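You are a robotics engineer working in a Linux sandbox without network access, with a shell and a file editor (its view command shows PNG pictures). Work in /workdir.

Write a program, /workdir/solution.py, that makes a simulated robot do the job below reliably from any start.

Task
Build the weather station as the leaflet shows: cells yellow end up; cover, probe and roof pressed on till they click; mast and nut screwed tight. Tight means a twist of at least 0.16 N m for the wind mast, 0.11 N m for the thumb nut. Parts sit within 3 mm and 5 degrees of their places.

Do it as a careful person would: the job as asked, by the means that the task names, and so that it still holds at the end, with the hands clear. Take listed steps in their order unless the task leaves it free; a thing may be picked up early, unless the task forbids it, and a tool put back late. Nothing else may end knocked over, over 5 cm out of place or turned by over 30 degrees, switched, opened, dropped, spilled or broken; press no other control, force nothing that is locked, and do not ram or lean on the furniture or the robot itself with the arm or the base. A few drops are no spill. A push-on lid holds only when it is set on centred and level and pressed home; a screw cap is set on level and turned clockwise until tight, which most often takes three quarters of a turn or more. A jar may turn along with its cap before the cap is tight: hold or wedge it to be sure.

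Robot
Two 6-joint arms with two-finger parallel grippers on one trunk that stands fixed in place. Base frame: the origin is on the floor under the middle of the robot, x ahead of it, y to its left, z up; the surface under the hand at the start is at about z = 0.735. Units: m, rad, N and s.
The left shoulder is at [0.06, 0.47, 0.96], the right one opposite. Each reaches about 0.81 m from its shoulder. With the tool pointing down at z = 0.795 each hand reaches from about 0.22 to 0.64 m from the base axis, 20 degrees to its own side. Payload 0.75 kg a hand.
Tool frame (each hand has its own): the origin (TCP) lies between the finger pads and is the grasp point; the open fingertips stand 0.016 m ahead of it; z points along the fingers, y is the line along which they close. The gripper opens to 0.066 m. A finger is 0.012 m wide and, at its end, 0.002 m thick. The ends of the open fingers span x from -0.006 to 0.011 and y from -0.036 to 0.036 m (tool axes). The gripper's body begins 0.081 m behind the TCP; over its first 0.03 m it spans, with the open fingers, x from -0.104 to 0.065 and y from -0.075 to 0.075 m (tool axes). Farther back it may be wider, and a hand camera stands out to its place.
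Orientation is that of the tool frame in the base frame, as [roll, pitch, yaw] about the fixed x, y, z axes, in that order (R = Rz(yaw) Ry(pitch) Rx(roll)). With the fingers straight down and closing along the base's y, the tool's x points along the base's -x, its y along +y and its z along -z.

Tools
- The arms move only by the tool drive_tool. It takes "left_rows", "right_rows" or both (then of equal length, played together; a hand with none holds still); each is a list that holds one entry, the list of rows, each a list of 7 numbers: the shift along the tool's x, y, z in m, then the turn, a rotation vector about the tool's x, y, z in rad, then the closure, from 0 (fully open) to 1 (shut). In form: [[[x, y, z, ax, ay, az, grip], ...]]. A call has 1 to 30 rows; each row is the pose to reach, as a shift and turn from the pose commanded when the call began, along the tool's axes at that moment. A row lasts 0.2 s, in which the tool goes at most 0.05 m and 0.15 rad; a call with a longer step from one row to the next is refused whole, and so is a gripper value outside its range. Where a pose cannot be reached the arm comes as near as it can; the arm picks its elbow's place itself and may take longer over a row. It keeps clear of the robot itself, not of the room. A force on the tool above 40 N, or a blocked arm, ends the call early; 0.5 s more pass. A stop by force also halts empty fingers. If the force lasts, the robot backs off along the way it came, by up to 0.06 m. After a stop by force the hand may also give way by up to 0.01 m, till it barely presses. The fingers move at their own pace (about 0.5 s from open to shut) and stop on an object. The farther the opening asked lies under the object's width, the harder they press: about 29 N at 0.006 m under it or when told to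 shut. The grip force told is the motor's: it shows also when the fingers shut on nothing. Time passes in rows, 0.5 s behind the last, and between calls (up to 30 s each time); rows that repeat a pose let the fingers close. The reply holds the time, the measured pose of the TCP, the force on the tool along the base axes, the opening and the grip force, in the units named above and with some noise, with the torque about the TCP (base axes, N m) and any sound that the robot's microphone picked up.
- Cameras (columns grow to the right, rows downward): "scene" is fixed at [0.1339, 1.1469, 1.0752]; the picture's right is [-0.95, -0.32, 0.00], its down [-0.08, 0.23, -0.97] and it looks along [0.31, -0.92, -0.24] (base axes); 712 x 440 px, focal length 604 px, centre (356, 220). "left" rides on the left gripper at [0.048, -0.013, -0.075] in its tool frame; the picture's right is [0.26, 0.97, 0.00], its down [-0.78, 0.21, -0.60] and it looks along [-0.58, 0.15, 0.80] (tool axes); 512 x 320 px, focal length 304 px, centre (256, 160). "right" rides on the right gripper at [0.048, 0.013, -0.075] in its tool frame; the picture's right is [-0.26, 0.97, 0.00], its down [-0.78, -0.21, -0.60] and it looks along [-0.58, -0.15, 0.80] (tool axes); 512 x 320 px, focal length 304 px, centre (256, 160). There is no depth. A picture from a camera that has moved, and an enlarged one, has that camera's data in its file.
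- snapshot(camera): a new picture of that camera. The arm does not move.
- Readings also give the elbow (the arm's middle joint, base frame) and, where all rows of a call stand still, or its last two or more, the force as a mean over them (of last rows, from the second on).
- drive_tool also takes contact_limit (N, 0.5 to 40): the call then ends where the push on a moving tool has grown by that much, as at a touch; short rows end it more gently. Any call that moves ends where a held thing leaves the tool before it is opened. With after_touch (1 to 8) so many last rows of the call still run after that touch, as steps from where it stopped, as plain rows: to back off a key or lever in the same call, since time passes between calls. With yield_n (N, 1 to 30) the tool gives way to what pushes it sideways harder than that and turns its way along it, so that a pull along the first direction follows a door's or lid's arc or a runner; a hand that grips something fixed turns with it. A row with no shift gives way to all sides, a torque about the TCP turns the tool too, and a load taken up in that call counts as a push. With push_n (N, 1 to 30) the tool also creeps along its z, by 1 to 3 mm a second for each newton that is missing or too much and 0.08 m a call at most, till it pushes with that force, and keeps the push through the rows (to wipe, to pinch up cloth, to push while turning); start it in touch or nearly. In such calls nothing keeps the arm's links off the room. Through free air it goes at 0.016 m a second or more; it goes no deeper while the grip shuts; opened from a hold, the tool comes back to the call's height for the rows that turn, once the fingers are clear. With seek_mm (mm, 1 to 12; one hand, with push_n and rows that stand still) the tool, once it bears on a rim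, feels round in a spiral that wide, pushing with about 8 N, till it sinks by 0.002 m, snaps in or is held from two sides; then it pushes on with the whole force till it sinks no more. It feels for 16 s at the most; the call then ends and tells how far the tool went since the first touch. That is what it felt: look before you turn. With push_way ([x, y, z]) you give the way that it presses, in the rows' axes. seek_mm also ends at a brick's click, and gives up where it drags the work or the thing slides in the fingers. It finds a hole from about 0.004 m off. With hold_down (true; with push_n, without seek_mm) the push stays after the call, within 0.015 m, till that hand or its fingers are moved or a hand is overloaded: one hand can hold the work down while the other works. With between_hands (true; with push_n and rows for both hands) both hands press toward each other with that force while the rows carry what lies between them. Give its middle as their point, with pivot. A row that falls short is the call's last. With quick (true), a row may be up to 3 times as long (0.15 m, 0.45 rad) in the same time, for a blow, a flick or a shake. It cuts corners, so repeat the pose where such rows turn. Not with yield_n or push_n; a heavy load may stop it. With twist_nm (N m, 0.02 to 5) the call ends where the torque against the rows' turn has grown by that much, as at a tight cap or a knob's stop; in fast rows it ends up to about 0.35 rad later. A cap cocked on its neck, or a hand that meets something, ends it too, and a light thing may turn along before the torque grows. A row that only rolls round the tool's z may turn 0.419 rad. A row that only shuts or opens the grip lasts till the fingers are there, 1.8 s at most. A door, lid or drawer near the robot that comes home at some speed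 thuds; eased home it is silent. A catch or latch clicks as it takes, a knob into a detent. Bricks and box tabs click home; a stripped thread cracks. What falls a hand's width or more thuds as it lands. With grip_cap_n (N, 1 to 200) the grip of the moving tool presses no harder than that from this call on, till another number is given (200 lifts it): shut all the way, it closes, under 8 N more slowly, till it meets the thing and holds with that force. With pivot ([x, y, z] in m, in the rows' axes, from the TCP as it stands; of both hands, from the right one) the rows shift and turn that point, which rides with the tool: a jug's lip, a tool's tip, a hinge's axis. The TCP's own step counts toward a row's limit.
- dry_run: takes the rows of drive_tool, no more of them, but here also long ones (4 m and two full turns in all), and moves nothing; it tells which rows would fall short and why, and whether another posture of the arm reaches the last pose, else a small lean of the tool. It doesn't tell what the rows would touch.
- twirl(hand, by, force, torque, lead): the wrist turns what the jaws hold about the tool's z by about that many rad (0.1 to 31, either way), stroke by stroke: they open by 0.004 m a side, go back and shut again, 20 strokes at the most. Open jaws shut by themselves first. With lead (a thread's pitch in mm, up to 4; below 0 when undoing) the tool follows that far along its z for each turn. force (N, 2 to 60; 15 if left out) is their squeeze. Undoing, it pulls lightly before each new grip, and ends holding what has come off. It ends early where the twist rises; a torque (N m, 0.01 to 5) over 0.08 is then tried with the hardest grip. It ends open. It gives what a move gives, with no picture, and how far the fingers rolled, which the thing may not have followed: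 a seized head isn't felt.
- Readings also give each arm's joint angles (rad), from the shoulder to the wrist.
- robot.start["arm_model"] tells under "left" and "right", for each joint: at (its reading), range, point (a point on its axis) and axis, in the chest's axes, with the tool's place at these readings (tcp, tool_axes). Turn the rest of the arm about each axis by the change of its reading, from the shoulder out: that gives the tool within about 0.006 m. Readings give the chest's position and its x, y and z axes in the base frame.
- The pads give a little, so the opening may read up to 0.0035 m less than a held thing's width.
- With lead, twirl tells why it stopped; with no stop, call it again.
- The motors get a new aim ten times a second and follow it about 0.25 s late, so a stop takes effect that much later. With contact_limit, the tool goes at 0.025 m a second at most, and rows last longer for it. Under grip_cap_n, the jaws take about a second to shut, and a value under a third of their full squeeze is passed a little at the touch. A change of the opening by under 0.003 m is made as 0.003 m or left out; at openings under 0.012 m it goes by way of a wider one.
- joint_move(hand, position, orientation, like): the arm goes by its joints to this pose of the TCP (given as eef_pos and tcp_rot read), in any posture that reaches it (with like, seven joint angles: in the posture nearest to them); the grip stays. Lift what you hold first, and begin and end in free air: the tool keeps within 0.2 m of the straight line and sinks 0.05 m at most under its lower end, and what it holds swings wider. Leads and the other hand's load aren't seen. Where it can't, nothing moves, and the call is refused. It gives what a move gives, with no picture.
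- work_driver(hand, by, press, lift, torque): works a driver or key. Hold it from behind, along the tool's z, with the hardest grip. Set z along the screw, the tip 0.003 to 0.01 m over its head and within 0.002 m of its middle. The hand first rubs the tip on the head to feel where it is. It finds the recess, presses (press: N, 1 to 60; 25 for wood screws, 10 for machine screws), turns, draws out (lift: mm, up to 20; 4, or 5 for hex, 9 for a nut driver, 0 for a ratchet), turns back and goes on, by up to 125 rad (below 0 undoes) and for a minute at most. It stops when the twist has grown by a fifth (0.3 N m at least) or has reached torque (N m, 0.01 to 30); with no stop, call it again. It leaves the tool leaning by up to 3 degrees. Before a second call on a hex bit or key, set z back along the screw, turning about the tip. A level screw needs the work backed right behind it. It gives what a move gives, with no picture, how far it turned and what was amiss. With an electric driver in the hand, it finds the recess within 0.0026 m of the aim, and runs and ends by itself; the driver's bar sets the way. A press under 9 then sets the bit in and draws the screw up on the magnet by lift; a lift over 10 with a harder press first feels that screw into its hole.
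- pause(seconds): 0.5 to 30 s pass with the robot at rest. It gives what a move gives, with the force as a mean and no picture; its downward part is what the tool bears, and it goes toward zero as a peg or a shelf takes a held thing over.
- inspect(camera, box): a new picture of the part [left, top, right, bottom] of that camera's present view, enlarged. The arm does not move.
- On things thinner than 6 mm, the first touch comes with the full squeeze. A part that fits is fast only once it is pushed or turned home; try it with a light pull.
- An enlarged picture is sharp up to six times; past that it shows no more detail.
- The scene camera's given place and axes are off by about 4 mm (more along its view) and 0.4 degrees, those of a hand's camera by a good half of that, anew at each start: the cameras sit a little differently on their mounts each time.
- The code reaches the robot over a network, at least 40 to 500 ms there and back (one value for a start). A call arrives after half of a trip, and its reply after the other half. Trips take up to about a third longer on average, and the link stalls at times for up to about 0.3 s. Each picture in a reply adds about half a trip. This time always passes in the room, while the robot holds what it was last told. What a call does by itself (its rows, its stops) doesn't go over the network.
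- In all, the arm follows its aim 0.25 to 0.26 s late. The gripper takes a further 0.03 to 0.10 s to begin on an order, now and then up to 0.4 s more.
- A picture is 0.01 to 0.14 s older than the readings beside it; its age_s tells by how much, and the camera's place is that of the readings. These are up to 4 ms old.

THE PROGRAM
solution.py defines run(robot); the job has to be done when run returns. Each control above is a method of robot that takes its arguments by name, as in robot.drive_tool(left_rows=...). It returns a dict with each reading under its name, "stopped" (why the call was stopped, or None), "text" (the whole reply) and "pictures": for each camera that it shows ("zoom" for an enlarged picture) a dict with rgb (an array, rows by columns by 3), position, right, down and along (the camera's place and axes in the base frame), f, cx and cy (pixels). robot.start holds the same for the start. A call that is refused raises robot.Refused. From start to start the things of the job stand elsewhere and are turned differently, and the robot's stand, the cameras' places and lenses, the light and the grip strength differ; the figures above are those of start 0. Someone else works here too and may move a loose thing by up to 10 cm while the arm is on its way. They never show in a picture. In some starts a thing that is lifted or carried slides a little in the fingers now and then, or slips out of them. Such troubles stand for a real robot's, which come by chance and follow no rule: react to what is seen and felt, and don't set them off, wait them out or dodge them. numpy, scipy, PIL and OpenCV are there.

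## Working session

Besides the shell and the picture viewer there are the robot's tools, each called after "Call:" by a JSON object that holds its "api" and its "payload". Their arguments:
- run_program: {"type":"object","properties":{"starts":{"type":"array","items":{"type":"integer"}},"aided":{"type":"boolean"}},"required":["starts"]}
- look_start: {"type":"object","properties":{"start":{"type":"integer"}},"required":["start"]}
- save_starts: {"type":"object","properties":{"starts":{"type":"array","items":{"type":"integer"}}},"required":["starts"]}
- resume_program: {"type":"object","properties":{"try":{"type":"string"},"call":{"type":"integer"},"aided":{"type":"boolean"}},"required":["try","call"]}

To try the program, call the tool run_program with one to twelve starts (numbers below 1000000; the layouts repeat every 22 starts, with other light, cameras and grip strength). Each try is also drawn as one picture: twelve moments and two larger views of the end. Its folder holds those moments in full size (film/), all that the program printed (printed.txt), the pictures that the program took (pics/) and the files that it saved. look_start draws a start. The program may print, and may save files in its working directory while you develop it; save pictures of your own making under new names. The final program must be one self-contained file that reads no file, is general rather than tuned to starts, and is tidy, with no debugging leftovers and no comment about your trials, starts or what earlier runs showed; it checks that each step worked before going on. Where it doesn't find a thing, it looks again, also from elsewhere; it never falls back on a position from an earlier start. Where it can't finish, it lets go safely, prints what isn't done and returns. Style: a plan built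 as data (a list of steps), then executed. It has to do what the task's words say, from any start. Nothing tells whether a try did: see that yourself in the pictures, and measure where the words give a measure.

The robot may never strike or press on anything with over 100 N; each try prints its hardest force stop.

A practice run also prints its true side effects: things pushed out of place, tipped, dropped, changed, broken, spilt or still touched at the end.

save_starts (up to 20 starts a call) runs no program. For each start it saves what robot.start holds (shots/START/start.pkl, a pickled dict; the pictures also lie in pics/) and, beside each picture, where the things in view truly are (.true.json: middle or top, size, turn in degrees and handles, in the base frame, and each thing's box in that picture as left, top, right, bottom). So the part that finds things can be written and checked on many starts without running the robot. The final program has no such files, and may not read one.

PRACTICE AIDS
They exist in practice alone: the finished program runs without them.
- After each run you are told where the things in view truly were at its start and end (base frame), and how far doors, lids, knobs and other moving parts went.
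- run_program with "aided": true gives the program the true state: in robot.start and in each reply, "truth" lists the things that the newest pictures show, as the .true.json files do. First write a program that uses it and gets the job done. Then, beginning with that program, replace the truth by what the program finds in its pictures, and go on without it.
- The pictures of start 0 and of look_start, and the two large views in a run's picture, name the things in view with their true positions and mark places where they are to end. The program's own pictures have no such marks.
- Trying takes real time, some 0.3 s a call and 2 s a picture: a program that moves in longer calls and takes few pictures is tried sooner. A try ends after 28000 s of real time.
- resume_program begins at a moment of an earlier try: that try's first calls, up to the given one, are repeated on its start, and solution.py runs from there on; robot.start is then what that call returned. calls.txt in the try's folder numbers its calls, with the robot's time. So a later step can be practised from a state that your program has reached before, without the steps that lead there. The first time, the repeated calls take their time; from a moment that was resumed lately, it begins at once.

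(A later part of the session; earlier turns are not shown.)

View /workdir/runs/002_start0/pics/001_zoom.png

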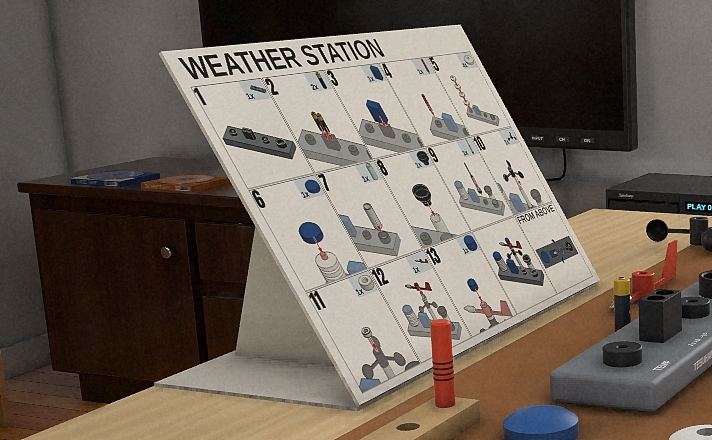

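View /workdir/runs/002_start0/pics/002_zoom.png

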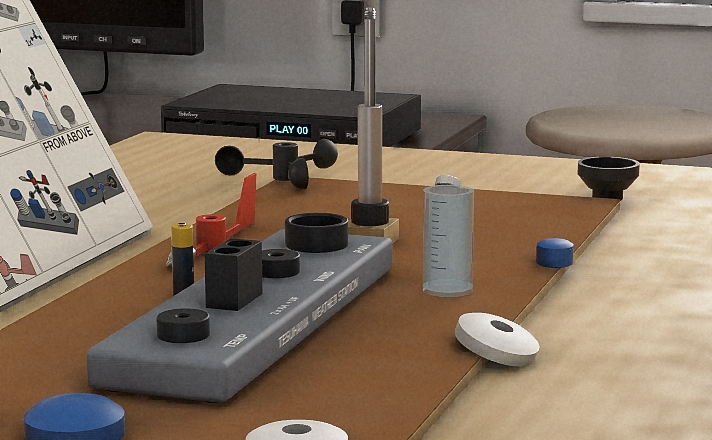

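View /workdir/runs/002_start0/pics/003_zoom.png

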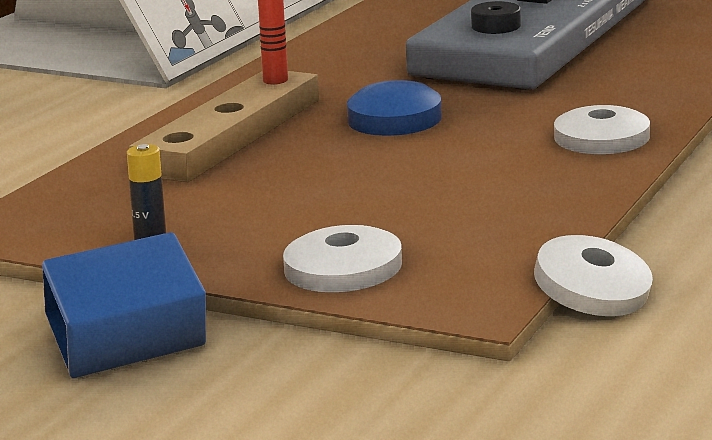

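View /workdir/runs/002_start0/film.png

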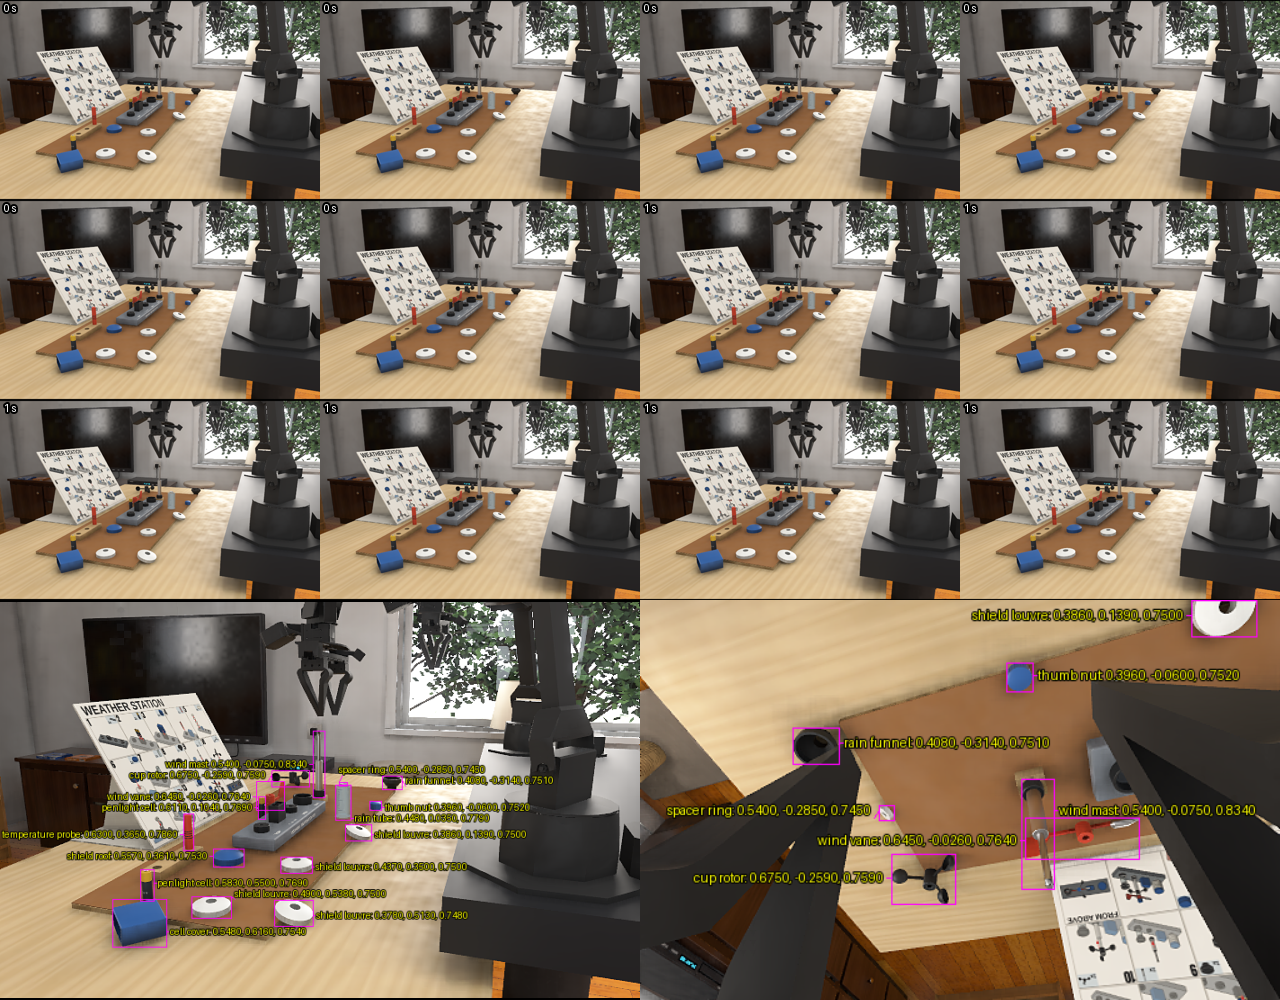

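```bash
cd /workdir; cat > t1.py <<'E'
import pickle, numpy as np, json
from PIL import Image
ims=[]
for s in range(20):
    d=pickle.load(open(f'shots/{s}/start.pkl','rb'))
    T={}
    for c in ('scene','left','right'):
        for t in json.load(open(f'shots/{s}/pics/000_{c}.true.json'))['things']:
            T[(t['name'],tuple(t['centre']))]=t
    print('start',s, d['left_eef_pos'], d['right_eef_pos'], d['chest position'], d['pictures']['scene']['position'], d['pictures']['scene']['along'], d['pictures']['scene']['f'], d['pictures']['left']['f'],d['pictures']['right']['f'], len(T))
    if s<6:
      for k,t in sorted(T.items()):
        print('   ',t['name'],t['centre'],t['size'],t['yaw'],t['tilt'],t['foot_top_z'])
    else:
      print('    tilted:',[(t['name'],t['tilt']) for t in T.values() if t['tilt']>0])
    ims.append(d['pictures']['scene']['rgb'])
for k in range(0,20,6):
    x=ims[k:k+6]
    while len(x)<6: x.append(x[0]*0)
    Image.fromarray(np.vstack([np.hstack(x[i:i+2]) for i in (0,2,4)])).save(f'pics/all{k}.png')
E
python3 t1.py
```

```text
start 0 [0.411, 0.2642, 1.002] [0.2781, -0.0755, 1.0788] [0.0001, -0.0001, 0.96] [0.1339 1.1469 1.0752] [ 0.3075 -0.921  -0.2389] 604.4 303.8 303.8 16
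    cell cover [0.548, 0.616, 0.754] [0.047, 0.028, 0.055] -40.0 90 [0.735, 0.772]
    cup rotor [0.675, -0.259, 0.759] [0.1, 0.111, 0.03] 128.0 0 [0.744, 0.774]
    penlight cell [0.583, 0.55, 0.769] [0.014, 0.014, 0.05] -136.0 0 [0.744, 0.794]
    penlight cell [0.611, 0.104, 0.769] [0.014, 0.014, 0.05] 56.0 0 [0.744, 0.794]
    rain funnel [0.408, -0.314, 0.751] [0.052, 0.052, 0.032] 87.0 0 [0.735, 0.767]
    rain tube [0.448, 0.035, 0.779] [0.034, 0.034, 0.07] -173.0 0 [0.744, 0.814]
    shield louvre [0.378, 0.513, 0.748] [0.052, 0.052, 0.013] 134.0 15 [0.732, 0.763]
    shield louvre [0.386, 0.139, 0.75] [0.052, 0.052, 0.013] 74.0 19 [0.733, 0.766]
    shield louvre [0.437, 0.35, 0.75] [0.052, 0.052, 0.013] -40.0 0 [0.744, 0.757]
    shield louvre [0.49, 0.538, 0.75] [0.052, 0.052, 0.013] -93.0 0 [0.744, 0.757]
    shield roof [0.557, 0.361, 0.753] [0.052, 0.052, 0.019] 121.0 0 [0.744, 0.763]
    spacer ring [0.54, -0.285, 0.745] [0.022, 0.022, 0.008] -169.0 40 [0.733, 0.756]
    temperature probe [0.63, 0.365, 0.786] [0.014, 0.014, 0.072] -90.0 0 [0.75, 0.822]
    thumb nut [0.396, -0.06, 0.752] [0.026, 0.026, 0.016] 40.0 0 [0.744, 0.76]
    wind mast [0.54, -0.075, 0.834] [0.028, 0.028, 0.17] -90.0 0 [0.749, 0.919]
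    wind vane [0.645, -0.026, 0.764] [0.164, 0.022, 0.04] -90.0 0 [0.744, 0.784]
start 1 [0.4454, 0.3565, 1.0389] [0.3428, -0.0801, 0.9975] [-0.0001, 0.0, 0.96] [ 0.101  -0.8153  1.0675] [ 0.4062  0.8732 -0.2692] 604.4 303.8 303.8 16
    cell cover [0.65, 0.488, 0.758] [0.047, 0.028, 0.055] 38.0 90 [0.744, 0.772]
    cup rotor [0.62, -0.267, 0.759] [0.1, 0.111, 0.03] 93.0 0 [0.744, 0.774]
    penlight cell [0.395, 0.259, 0.769] [0.014, 0.014, 0.05] 74.0 0 [0.744, 0.794]
    penlight cell [0.569, 0.558, 0.76] [0.014, 0.014, 0.05] 159.0 0 [0.735, 0.785]
    rain funnel [0.404, -0.12, 0.76] [0.052, 0.052, 0.032] -62.0 0 [0.744, 0.776]
    rain tube [0.412, 0.208, 0.779] [0.034, 0.034, 0.07] -162.0 0 [0.744, 0.814]
    shield louvre [0.345, 0.44, 0.741] [0.052, 0.052, 0.013] -166.0 0 [0.735, 0.748]
    shield louvre [0.416, 0.045, 0.75] [0.052, 0.052, 0.013] 174.0 0 [0.744, 0.757]
    shield louvre [0.521, 0.35, 0.75] [0.052, 0.052, 0.013] 7.0 0 [0.744, 0.757]
    shield louvre [0.645, 0.201, 0.75] [0.052, 0.052, 0.013] -153.0 0 [0.744, 0.757]
    shield roof [0.509, 0.484, 0.753] [0.052, 0.052, 0.019] 59.0 0 [0.744, 0.763]
    spacer ring [0.571, -0.082, 0.748] [0.022, 0.022, 0.008] 6.0 0 [0.744, 0.752]
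    temperature probe [0.63, 0.315, 0.786] [0.014, 0.014, 0.072] -90.0 0 [0.75, 0.822]
    thumb nut [0.404, -0.361, 0.743] [0.026, 0.026, 0.016] -176.0 0 [0.735, 0.751]
    wind mast [0.54, -0.125, 0.834] [0.028, 0.028, 0.17] -90.0 0 [0.749, 0.919]
    wind vane [0.567, -0.175, 0.764] [0.164, 0.022, 0.04] -178.0 0 [0.744, 0.784]
start 2 [0.3805, 0.2291, 0.9906] [0.3453, -0.0663, 0.9628] [-0.0002, -0.0002, 0.9601] [0.0609 1.0358 1.0917] [ 0.4587 -0.8522 -0.2516] 604.4 303.8 303.8 16
    cell cover [0.582, 0.314, 0.758] [0.047, 0.028, 0.055] 98.0 90 [0.744, 0.772]
    cup rotor [0.649, -0.34, 0.752] [0.1, 0.111, 0.03] 10.0 7 [0.728, 0.775]
    penlight cell [0.526, 0.564, 0.76] [0.014, 0.014, 0.05] 20.0 0 [0.735, 0.785]
    penlight cell [0.688, 0.356, 0.769] [0.014, 0.014, 0.05] -11.0 0 [0.744, 0.794]
    rain funnel [0.474, -0.16, 0.76] [0.052, 0.052, 0.032] -101.0 0 [0.744, 0.776]
    rain tube [0.413, 0.005, 0.779] [0.034, 0.034, 0.07] -129.0 0 [0.744, 0.814]
    shield louvre [0.393, 0.416, 0.75] [0.052, 0.052, 0.013] -166.0 0 [0.744, 0.757]
    shield louvre [0.395, 0.113, 0.75] [0.052, 0.052, 0.013] -8.0 0 [0.744, 0.757]
    shield louvre [0.435, 0.192, 0.75] [0.052, 0.052, 0.013] -101.0 0 [0.744, 0.757]
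    shield louvre [0.436, 0.295, 0.75] [0.052, 0.052, 0.013] -105.0 0 [0.744, 0.757]
    shield roof [0.665, 0.54, 0.751] [0.052, 0.052, 0.019] -112.0 15 [0.733, 0.769]
    spacer ring [0.49, -0.365, 0.739] [0.022, 0.022, 0.008] 108.0 0 [0.735, 0.743]
    temperature probe [0.63, 0.315, 0.786] [0.014, 0.014, 0.072] -90.0 0 [0.75, 0.822]
    thumb nut [0.51, -0.29, 0.752] [0.026, 0.026, 0.016] 70.0 0 [0.744, 0.76]
    wind mast [0.54, -0.125, 0.834] [0.028, 0.028, 0.17] -90.0 0 [0.749, 0.919]
    wind vane [0.615, -0.229, 0.764] [0.164, 0.022, 0.04] -10.0 0 [0.744, 0.784]
start 3 [0.3254, 0.1366, 1.0557] [0.3423, -0.0817, 1.0318] [0.0, 0.0, 0.9603] [ 0.2871 -0.9108  1.1479] [ 0.2752  0.8998 -0.3387] 554.9 303.8 303.8 16
    cell cover [0.692, 0.418, 0.758] [0.047, 0.028, 0.055] -114.0 90 [0.744, 0.772]
    cup rotor [0.691, -0.322, 0.759] [0.1, 0.111, 0.03] 17.0 0 [0.744, 0.774]
    penlight cell [0.474, 0.366, 0.769] [0.014, 0.014, 0.05] -62.0 0 [0.744, 0.794]
    penlight cell [0.518, 0.328, 0.769] [0.014, 0.014, 0.05] -157.0 0 [0.744, 0.794]
    rain funnel [0.494, -0.323, 0.76] [0.052, 0.052, 0.032] -20.0 0 [0.744, 0.776]
    rain tube [0.479, -0.199, 0.779] [0.034, 0.034, 0.07] 137.0 0 [0.744, 0.814]
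    shield louvre [0.418, 0.461, 0.75] [0.052, 0.052, 0.013] 91.0 0 [0.744, 0.757]
    shield louvre [0.446, 0.201, 0.75] [0.052, 0.052, 0.013] 16.0 0 [0.744, 0.757]
    shield louvre [0.447, 0.087, 0.75] [0.052, 0.052, 0.013] -163.0 0 [0.744, 0.757]
    shield louvre [0.601, 0.455, 0.75] [0.052, 0.052, 0.013] 52.0 0 [0.744, 0.757]
    shield roof [0.492, 0.474, 0.753] [0.052, 0.052, 0.019] -70.0 0 [0.744, 0.763]
    spacer ring [0.588, -0.214, 0.748] [0.022, 0.022, 0.008] 78.0 0 [0.744, 0.752]
    temperature probe [0.63, 0.265, 0.786] [0.014, 0.014, 0.072] -90.0 0 [0.75, 0.822]
    thumb nut [0.509, -0.417, 0.743] [0.026, 0.026, 0.016] -78.0 0 [0.735, 0.751]
    wind mast [0.54, -0.175, 0.834] [0.028, 0.028, 0.17] -90.0 0 [0.749, 0.919]
    wind vane [0.645, -0.126, 0.764] [0.164, 0.022, 0.04] -90.0 0 [0.744, 0.784]
start 4 [0.3813, 0.1685, 0.9845] [0.3665, -0.199, 1.0331] [-0.0001, 0.0001, 0.9601] [-0.5236 -0.9207  1.4057] [ 0.6704  0.6457 -0.3655] 604.4 303.8 303.8 16
    cell cover [0.53, 0.519, 0.749] [0.047, 0.028, 0.055] -121.0 90 [0.735, 0.763]
    cup rotor [0.674, -0.363, 0.759] [0.1, 0.111, 0.03] 34.0 0 [0.744, 0.774]
    penlight cell [0.485, 0.273, 0.769] [0.014, 0.014, 0.05] 28.0 0 [0.744, 0.794]
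    penlight cell [0.587, 0.407, 0.769] [0.014, 0.014, 0.05] -37.0 0 [0.744, 0.794]
    rain funnel [0.439, 0.023, 0.76] [0.052, 0.052, 0.032] -65.0 0 [0.744, 0.776]
    rain tube [0.463, -0.415, 0.77] [0.034, 0.034, 0.07] 144.0 0 [0.735, 0.805]
    shield louvre [0.292, 0.334, 0.741] [0.052, 0.052, 0.013] 93.0 0 [0.735, 0.748]
    shield louvre [0.547, 0.329, 0.75] [0.052, 0.052, 0.013] -29.0 0 [0.744, 0.757]
    shield louvre [0.694, 0.512, 0.741] [0.052, 0.052, 0.013] -90.0 0 [0.735, 0.748]
    shield louvre [0.696, 0.394, 0.749] [0.052, 0.052, 0.013] 1.0 17 [0.735, 0.763]
    shield roof [0.526, 0.417, 0.753] [0.052, 0.052, 0.019] 148.0 0 [0.744, 0.763]
    spacer ring [0.476, -0.308, 0.748] [0.022, 0.022, 0.008] -170.0 0 [0.744, 0.752]
    temperature probe [0.63, 0.265, 0.786] [0.014, 0.014, 0.072] -90.0 0 [0.75, 0.822]
    thumb nut [0.548, -0.319, 0.752] [0.026, 0.026, 0.016] -66.0 0 [0.744, 0.76]
    wind mast [0.54, -0.175, 0.834] [0.028, 0.028, 0.17] -90.0 0 [0.749, 0.919]
    wind vane [0.641, 0.072, 0.764] [0.164, 0.022, 0.04] 86.0 0 [0.744, 0.784]
start 5 [0.3256, 0.1352, 0.9937] [0.4256, -0.2791, 1.0024] [-0.0001, -0.0, 0.96] [ 0.0305 -0.9624  1.1116] [ 0.4278  0.8617 -0.2728] 604.4 303.8 303.8 16
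    cell cover [0.627, 0.377, 0.758] [0.047, 0.028, 0.055] -27.0 90 [0.744, 0.772]
    cup rotor [0.543, -0.478, 0.759] [0.1, 0.111, 0.03] 3.0 0 [0.744, 0.774]
    penlight cell [0.52, 0.297, 0.769] [0.014, 0.014, 0.05] -45.0 0 [0.744, 0.794]
    penlight cell [0.61, 0.319, 0.769] [0.014, 0.014, 0.05] -119.0 0 [0.744, 0.794]
    rain funnel [0.393, -0.151, 0.76] [0.052, 0.052, 0.032] 64.0 0 [0.744, 0.776]
    rain tube [0.449, -0.428, 0.779] [0.034, 0.034, 0.07] 109.0 0 [0.744, 0.814]
    shield louvre [0.323, 0.23, 0.741] [0.052, 0.052, 0.013] -53.0 0 [0.735, 0.748]
    shield louvre [0.423, 0.095, 0.75] [0.052, 0.052, 0.013] -174.0 0 [0.744, 0.757]
    shield louvre [0.449, 0.204, 0.75] [0.052, 0.052, 0.013] -173.0 0 [0.744, 0.757]
    shield louvre [0.454, -0.026, 0.75] [0.052, 0.052, 0.013] -3.0 0 [0.744, 0.757]
    shield roof [0.54, 0.374, 0.753] [0.052, 0.052, 0.019] -92.0 0 [0.744, 0.763]
    spacer ring [0.586, -0.273, 0.748] [0.022, 0.022, 0.008] -60.0 0 [0.744, 0.752]
    temperature probe [0.63, 0.165, 0.786] [0.014, 0.014, 0.072] -90.0 0 [0.75, 0.822]
    thumb nut [0.392, -0.258, 0.752] [0.026, 0.026, 0.016] 130.0 0 [0.744, 0.76]
    wind mast [0.54, -0.275, 0.834] [0.028, 0.028, 0.17] -90.0 0 [0.749, 0.919]
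    wind vane [0.636, -0.065, 0.764] [0.164, 0.022, 0.04] 81.0 0 [0.744, 0.784]
start 6 [0.2709, 0.1007, 1.0812] [0.2767, -0.081, 1.0457] [-0.0001, -0.0001, 0.96] [ 0.2628 -0.9004  1.2486] [ 0.2557  0.8576 -0.4462] 525.1 303.8 303.8 16
    tilted: [('shield louvre', 12), ('shield louvre', 20), ('cell cover', 90)]
start 7 [0.3018, 0.1842, 1.0941] [0.3276, -0.1302, 1.0319] [0.0001, -0.0001, 0.96] [0.2172 1.0211 1.1931] [ 0.2333 -0.9076 -0.349 ] 604.4 303.8 303.8 16
    tilted: [('shield louvre', 14), ('cup rotor', 7), ('cell cover', 106)]
start 8 [0.3201, 0.1495, 1.0518] [0.2811, -0.0656, 1.0619] [0.0001, -0.0001, 0.9601] [ 0.1754 -0.9054  1.2753] [ 0.2615  0.8502 -0.4569] 542.5 303.8 303.8 16
    tilted: [('shield louvre', 11), ('shield louvre', 19), ('cup rotor', 7), ('cell cover', 101)]
start 9 [0.3179, 0.1535, 1.0284] [0.3356, -0.1064, 1.0252] [0.0001, 0.0001, 0.9601] [0.172  0.9927 1.2604] [ 0.3369 -0.8262 -0.4516] 542.5 303.8 303.8 16
    tilted: [('cell cover', 90)]
start 10 [0.2684, 0.1058, 1.0794] [0.3252, -0.1358, 0.996] [0.0002, -0.0, 0.9602] [ 0.2354 -0.9345  1.1319] [ 0.2979  0.914  -0.2753] 604.4 303.8 303.8 16
    tilted: [('shield louvre', 19), ('shield louvre', 17), ('cell cover', 90)]
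start 11 [0.3898, 0.2603, 0.99] [0.2736, -0.0914, 1.0665] [-0.0001, 0.0001, 0.96] [ 0.0754 -0.8308  1.1984] [ 0.4577  0.8099 -0.3669] 592.0 303.8 303.8 16
    tilted: [('rain funnel', 59), ('cell cover', 90), ('shield roof', 13)]
start 12 [0.4122, 0.2794, 1.0296] [0.2793, -0.0716, 1.0852] [0.0, -0.0001, 0.96] [ 0.2324 -0.8639  1.2964] [ 0.2854  0.8455 -0.4512] 604.4 303.8 303.8 16
    tilted: [('shield louvre', 18), ('cell cover', 90)]
start 13 [0.4039, 0.2955, 1.0509] [0.3496, -0.0435, 0.9954] [-0.0, -0.0001, 0.9599] [ 0.2551 -0.913   1.1421] [ 0.3002  0.9082 -0.2916] 604.4 303.8 303.8 16
    tilted: [('shield louvre', 20), ('rain funnel', 59), ('cup rotor', 11), ('cell cover', 90)]
start 14 [0.3437, 0.0771, 0.9925] [0.3547, -0.2202, 1.0483] [0.0001, 0.0003, 0.9599] [ 0.2176 -1.0229  1.1546] [ 0.2762  0.9076 -0.3162] 604.4 303.8 303.8 16
    tilted: [('penlight cell', 90), ('cell cover', 104)]
start 15 [0.3325, 0.1189, 1.0453] [0.3071, -0.1746, 1.0743] [0.0001, 0.0002, 0.9603] [-0.037  -1.1343  1.297 ] [ 0.4726  0.8161 -0.3326] 604.4 303.8 303.8 16
    tilted: [('shield louvre', 16), ('cell cover', 90)]
start 16 [0.3558, 0.2184, 0.9893] [0.2783, -0.0745, 1.0514] [-0.0001, -0.0001, 0.9601] [-0.0184 -0.7852  1.3524] [ 0.6228  0.6107 -0.4891] 604.4 303.8 303.8 16
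    tilted: [('cell cover', 90), ('shield roof', 11)]
start 17 [0.3287, 0.1284, 1.0276] [0.2756, -0.0852, 1.083] [0.0, -0.0001, 0.9602] [ 0.1745 -0.9367  1.1103] [ 0.3818  0.8872 -0.259 ] 604.4 303.8 303.8 16
    tilted: [('shield louvre', 20), ('cell cover', 90)]
start 18 [0.3287, 0.1281, 1.0193] [0.3376, -0.1004, 1.0129] [-0.0, 0.0, 0.9601] [ 0.157  -0.9017  1.2764] [ 0.343   0.8309 -0.4382] 584.1 303.8 303.8 16
    tilted: [('penlight cell', 90), ('rain tube', 90), ('cell cover', 90), ('shield roof', 19)]
start 19 [0.3771, 0.177, 0.9879] [0.3339, -0.1111, 1.0402] [-0.0, -0.0, 0.9598] [0.0507 1.0071 1.1507] [ 0.4196 -0.8464 -0.3278] 604.4 303.8 303.8 16
    tilted: [('shield louvre', 17), ('cell cover', 90)]
```

View /workdir/pics/all0.png

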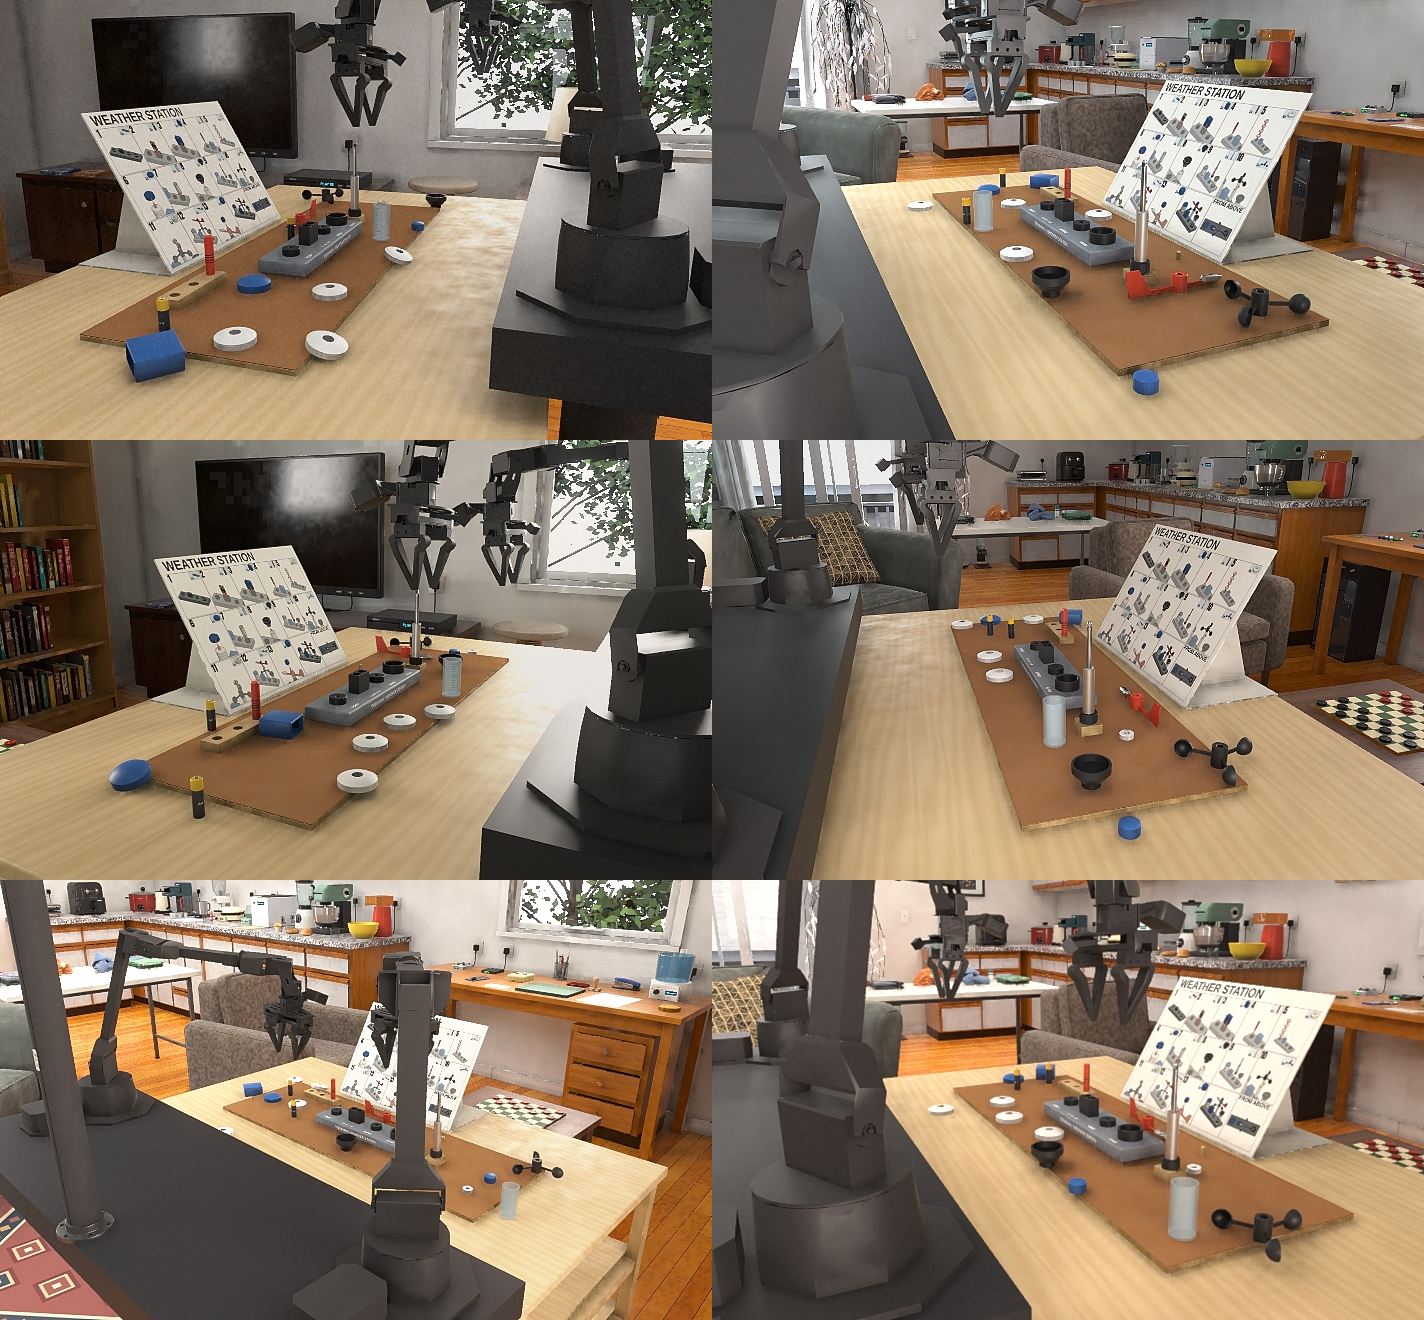

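View /workdir/pics/all6.png

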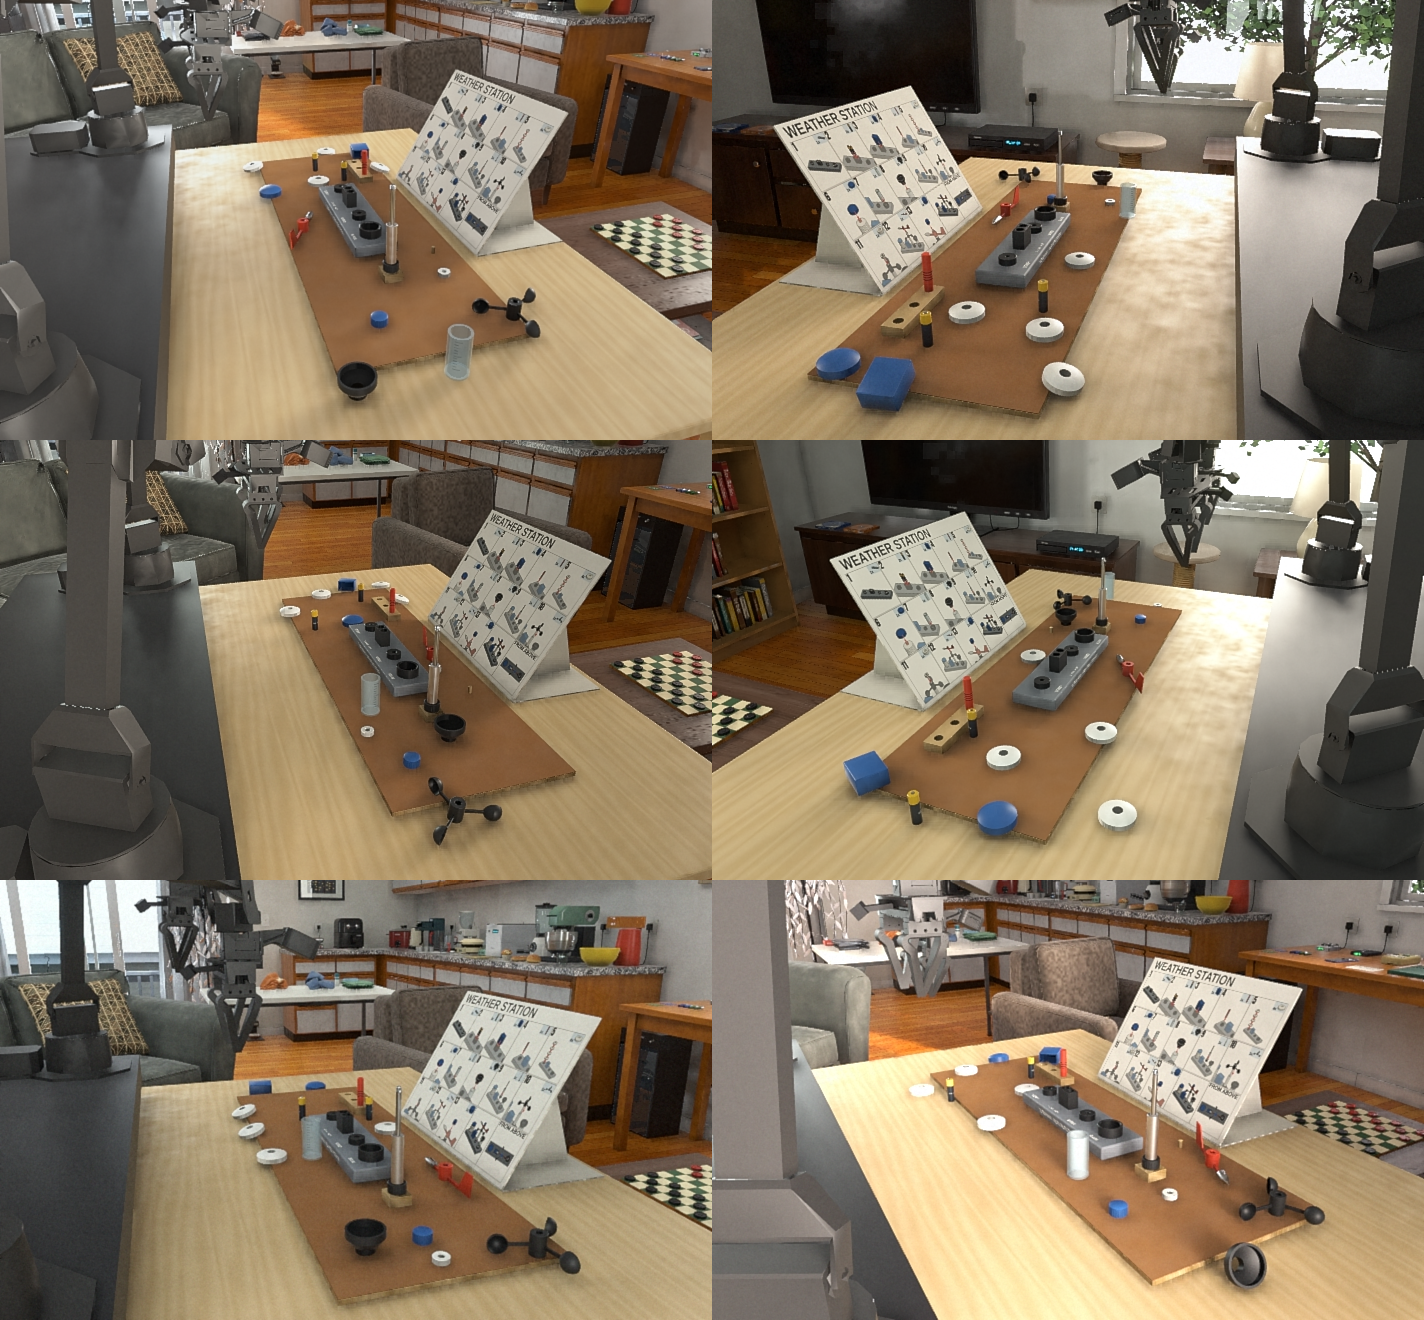

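View /workdir/pics/all12.png

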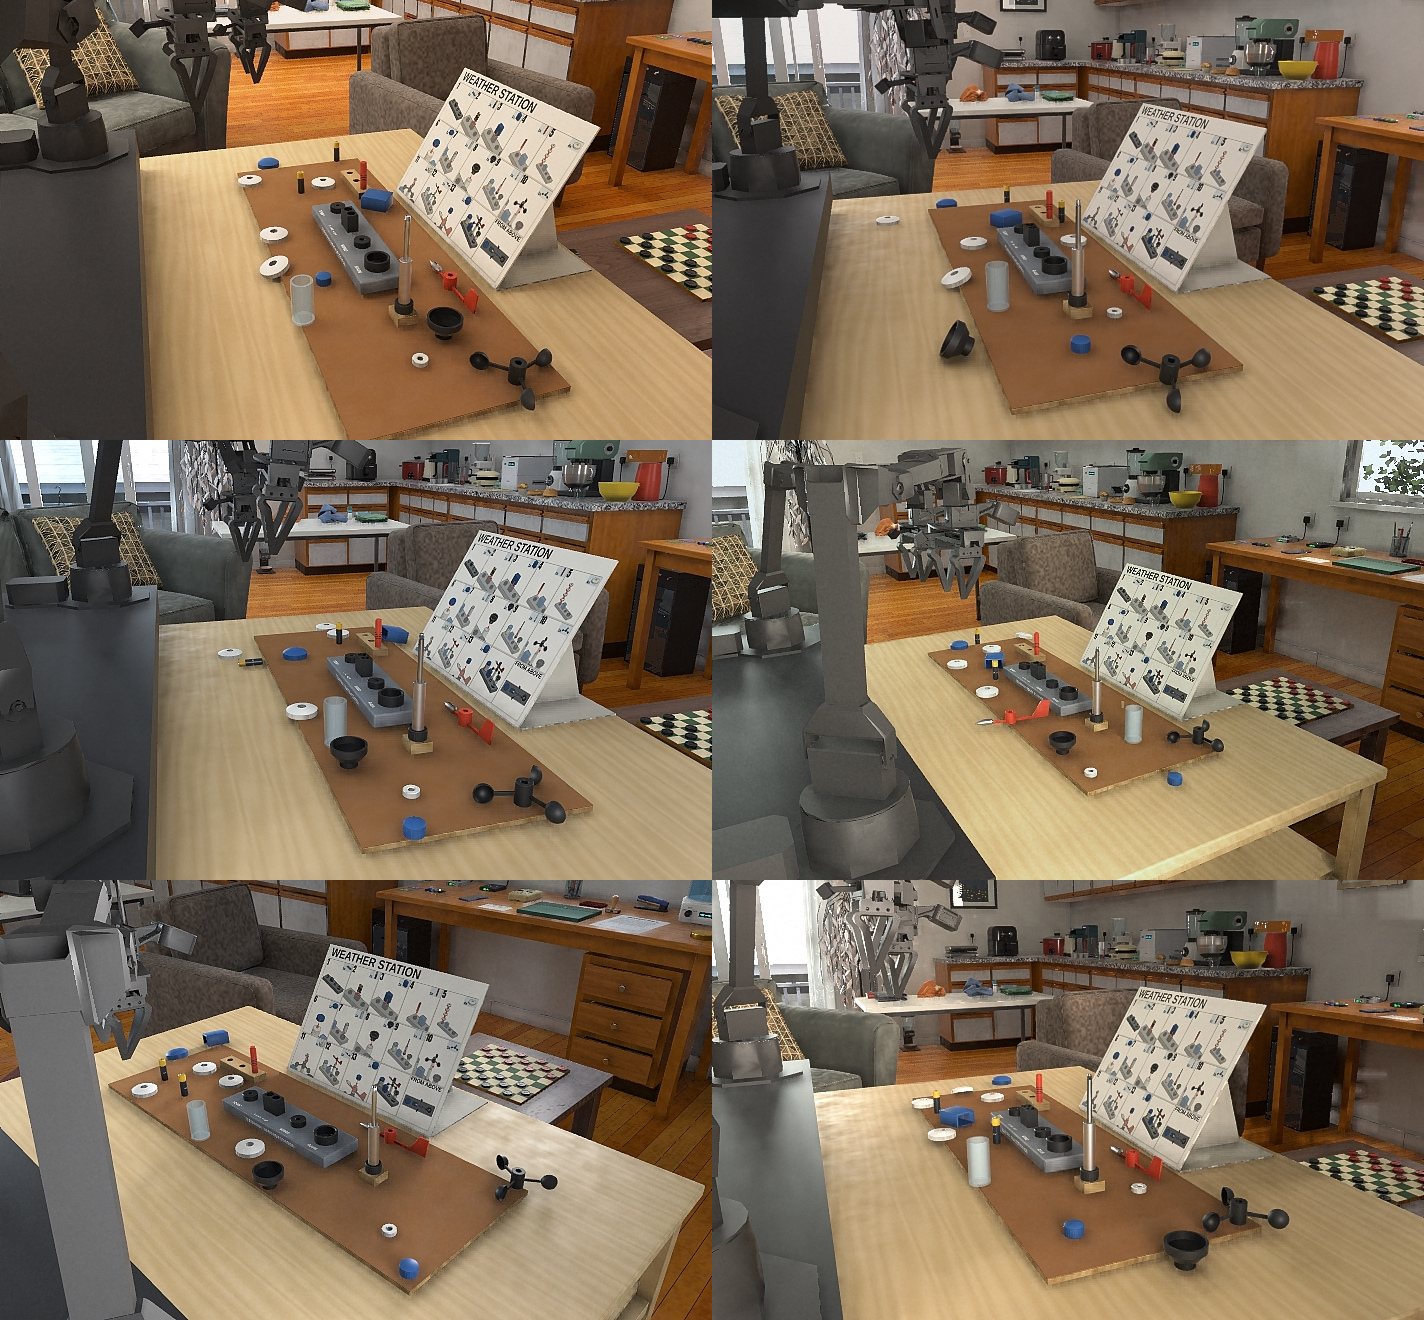

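```bash
cd /workdir; cat > solution.py <<'E'
import numpy as np, time
from scipy.spatial.transform import Rotation as Rot
def R_of(r,h): return Rot.from_euler('xyz', r[h+'_tcp_rot']).as_matrix()
def run(robot):
    r = robot.start
    print([a for a in dir(robot) if not a.startswith('__')])
    h='left'
    p=np.array(r[h+'_eef_pos']); R=R_of(r,h)
    Rt=Rot.from_euler('y',-0.35).as_matrix()@np.diag([-1,1,-1.])
    pt=np.array([0.52,0.12,1.02])
    d=R.T@(pt-p); w=Rot.from_matrix(R.T@Rt).as_rotvec()
    n=8
    rows=[[*(d*(i+1)/n),*(w*(i+1)/n),0] for i in range(n)]
    t=time.time()
    r=robot.drive_tool(left_rows=[rows])
    print(time.time()-t)
    print(r['text']); print(list(r.keys()), list(r['pictures'].keys()))
    t=time.time()
    r=robot.snapshot(camera='left')
    print(time.time()-t)
    print(r['text']); print(list(r.keys()), list(r['pictures'].keys()))
    r=robot.pause(seconds=1)
    print(r['text'])
    r=robot.dry_run(left_rows=[[[0,0,0.3,0,0,0,0],[-0.6,0,0,0,0,0,0]]])
    print(r['text'])
    for x in (120,250):
      for y in (40,120,200):
        r=robot.inspect(camera='left',box=[x,y,x+160,y+100])
    print(r['text'])
E
```

```text
(no output)
```

Call:
{"api": "run_program", "payload": {"starts": [0]}}

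```text
start 0: the program ran to its end; ended at 4 s after 10 calls; force stops 0; side effects: none; picture: runs/003_start0/film.png
truly, at the start (base frame, m): penlight cell middle [0.611, 0.104, 0.769], turned 56.0 degrees; penlight cell middle [0.583, 0.55, 0.769], turned -136.0 degrees; shield louvre middle [0.386, 0.139, 0.75], turned 74.0 degrees; shield louvre middle [0.378, 0.513, 0.748], turned 134.0 degrees; shield louvre middle [0.437, 0.35, 0.75], turned -40.0 degrees; shield louvre middle [0.49, 0.538, 0.75], turned -93.0 degrees; rain tube middle [0.448, 0.035, 0.779], turned -173.0 degrees; rain funnel middle [0.408, -0.314, 0.751], turned 87.0 degrees; cup rotor middle [0.675, -0.259, 0.759], turned 128.0 degrees; spacer ring middle [0.54, -0.285, 0.745], turned -169.0 degrees; wind vane middle [0.645, -0.026, 0.764], turned -90.0 degrees; cell cover middle [0.548, 0.616, 0.754], turned -40.0 degrees; temperature probe middle [0.63, 0.365, 0.786], turned -90.0 degrees; shield roof middle [0.557, 0.361, 0.753], turned 121.0 degrees; wind mast middle [0.54, -0.075, 0.834], turned -90.0 degrees; thumb nut middle [0.396, -0.06, 0.752], turned 40.0 degrees
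truly, at the end (base frame, m): penlight cell middle [0.611, 0.104, 0.769], turned 56.0 degrees; penlight cell middle [0.583, 0.55, 0.769], turned -136.0 degrees; shield louvre middle [0.386, 0.139, 0.75], turned 74.0 degrees; shield louvre middle [0.378, 0.513, 0.748], turned 134.0 degrees; shield louvre middle [0.437, 0.35, 0.75], turned -40.0 degrees; shield louvre middle [0.49, 0.538, 0.75], turned -93.0 degrees; rain tube middle [0.448, 0.035, 0.779], turned -173.0 degrees; rain funnel middle [0.408, -0.314, 0.751], turned 87.0 degrees; cup rotor middle [0.675, -0.259, 0.759], turned 128.0 degrees; spacer ring middle [0.54, -0.285, 0.745], turned -169.0 degrees; wind vane middle [0.645, -0.026, 0.764], turned -90.0 degrees; cell cover middle [0.548, 0.616, 0.754], turned -40.0 degrees; temperature probe middle [0.63, 0.365, 0.786], turned -90.0 degrees; shield roof middle [0.557, 0.361, 0.753], turned 121.0 degrees; wind mast middle [0.54, -0.075, 0.834], turned -90.0 degrees; thumb nut middle [0.396, -0.06, 0.752], turned 40.0 degrees
['Refused', '_answer', '_n', 'start']
1.1055169105529785
clock: 2.2
left_eef_pos: [0.5184, 0.1206, 1.0208]
left_tcp_rot: [3.136, 0.346, 3.135]
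left_ft_force: [-15.8, 13.3, -6.2]
left_torque: [-0.25, -0.14, -0.09]
left_width: 0.066
left_grip_force: 0.1
left_joint angles: [0.731, 0.646, 0.0, 0.773, -0.23, 1.464, 0.719]
left_elbow: [0.2299, 0.3179, 1.1638]
right_eef_pos: [0.2784, -0.0752, 1.0788]
right_tcp_rot: [-3.129, -0.007, -3.136]
right_ft_force: [3.1, 4.6, 4.4]
right_torque: [-0.25, 0.1, 0.0]
right_width: 0.066
right_grip_force: 0.1
right_joint angles: [1.066, 0.354, 0.0, 1.025, 0.0, 1.777, 1.061]
right_elbow: [0.137, -0.3299, 1.2209]
left joints allow a turn about the tool's z of: [3.665, -2.269]
chest position: [0.0001, -0.0001, 0.96]
chest axes: [[1.0, 0.0, 0.0], [0.0, 1.0, 0.0], [0.0, 0.0, 1.0]]
['stopped', 'text', 'clock', 'left_eef_pos', 'left_tcp_rot', 'left_ft_force', 'left_torque', 'left_width', 'left_grip_force', 'left_joint angles', 'left_elbow', 'right_eef_pos', 'right_tcp_rot', 'right_ft_force', 'right_torque', 'right_width', 'right_grip_force', 'right_joint angles', 'right_elbow', "left joints allow a turn about the tool's z of", 'chest position', 'chest axes', 'pictures'] []
0.4833033084869385
taken
['stopped', 'text', 'taken', 'pictures'] ['left']
clock: 3.8
left_eef_pos: [0.5192, 0.1199, 1.0213]
left_tcp_rot: [3.138, 0.347, 3.136]
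left_ft_force: [-15.5, 14.6, -7.0]
left_mean force: [-15.98, 14.36, -7.16]
left_torque: [-0.27, -0.22, -0.1]
left_width: 0.066
left_grip_force: 0.1
left_joint angles: [0.731, 0.649, 0.0, 0.766, -0.23, 1.466, 0.719]
left_elbow: [0.2298, 0.3171, 1.163]
right_eef_pos: [0.2784, -0.0751, 1.0788]
right_tcp_rot: [-3.129, -0.007, -3.136]
right_ft_force: [2.6, 5.1, 2.8]
right_mean force: [2.54, 4.63, 3.63]
right_torque: [-0.29, 0.06, 0.0]
right_width: 0.066
right_grip_force: 0.0
right_joint angles: [1.066, 0.354, 0.0, 1.025, 0.0, 1.777, 1.061]
right_elbow: [0.137, -0.3299, 1.2209]
chest position: [0.0001, -0.0001, 0.96]
chest axes: [[1.0, 0.0, 0.0], [0.0, 1.0, 0.0], [0.0, 0.0, 1.0]]
left hand would fall short: row 1, 2 (row 1: joint 2 at its end (1 is at the shoulder); short by 0.031 m and 0.0 rad; no clear posture reaches the last pose from here)
3.20 times; it has an f, cx and cy of its own
```

```bash
cd /workdir; ls runs/003_start0/pics; python3 -c "
from PIL import Image; import numpy as np,glob
f=sorted(glob.glob('runs/003_start0/pics/*zoom.png'))
a=[np.array(Image.open(x)) for x in f]
im=np.hstack([np.vstack(a[:3]),np.vstack(a[3:])])
Image.fromarray(im[::-1,::-1]).resize((1536,1440)).save('pics/leaf.png')"
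```

```text
000_left.json
000_left.png
000_right.json
000_right.png
000_scene.json
000_scene.png
002_left.json
002_left.png
005_zoom.json
005_zoom.png
006_zoom.json
006_zoom.png
007_zoom.json
007_zoom.png
008_zoom.json
008_zoom.png
009_zoom.json
009_zoom.png
010_zoom.json
010_zoom.png
```

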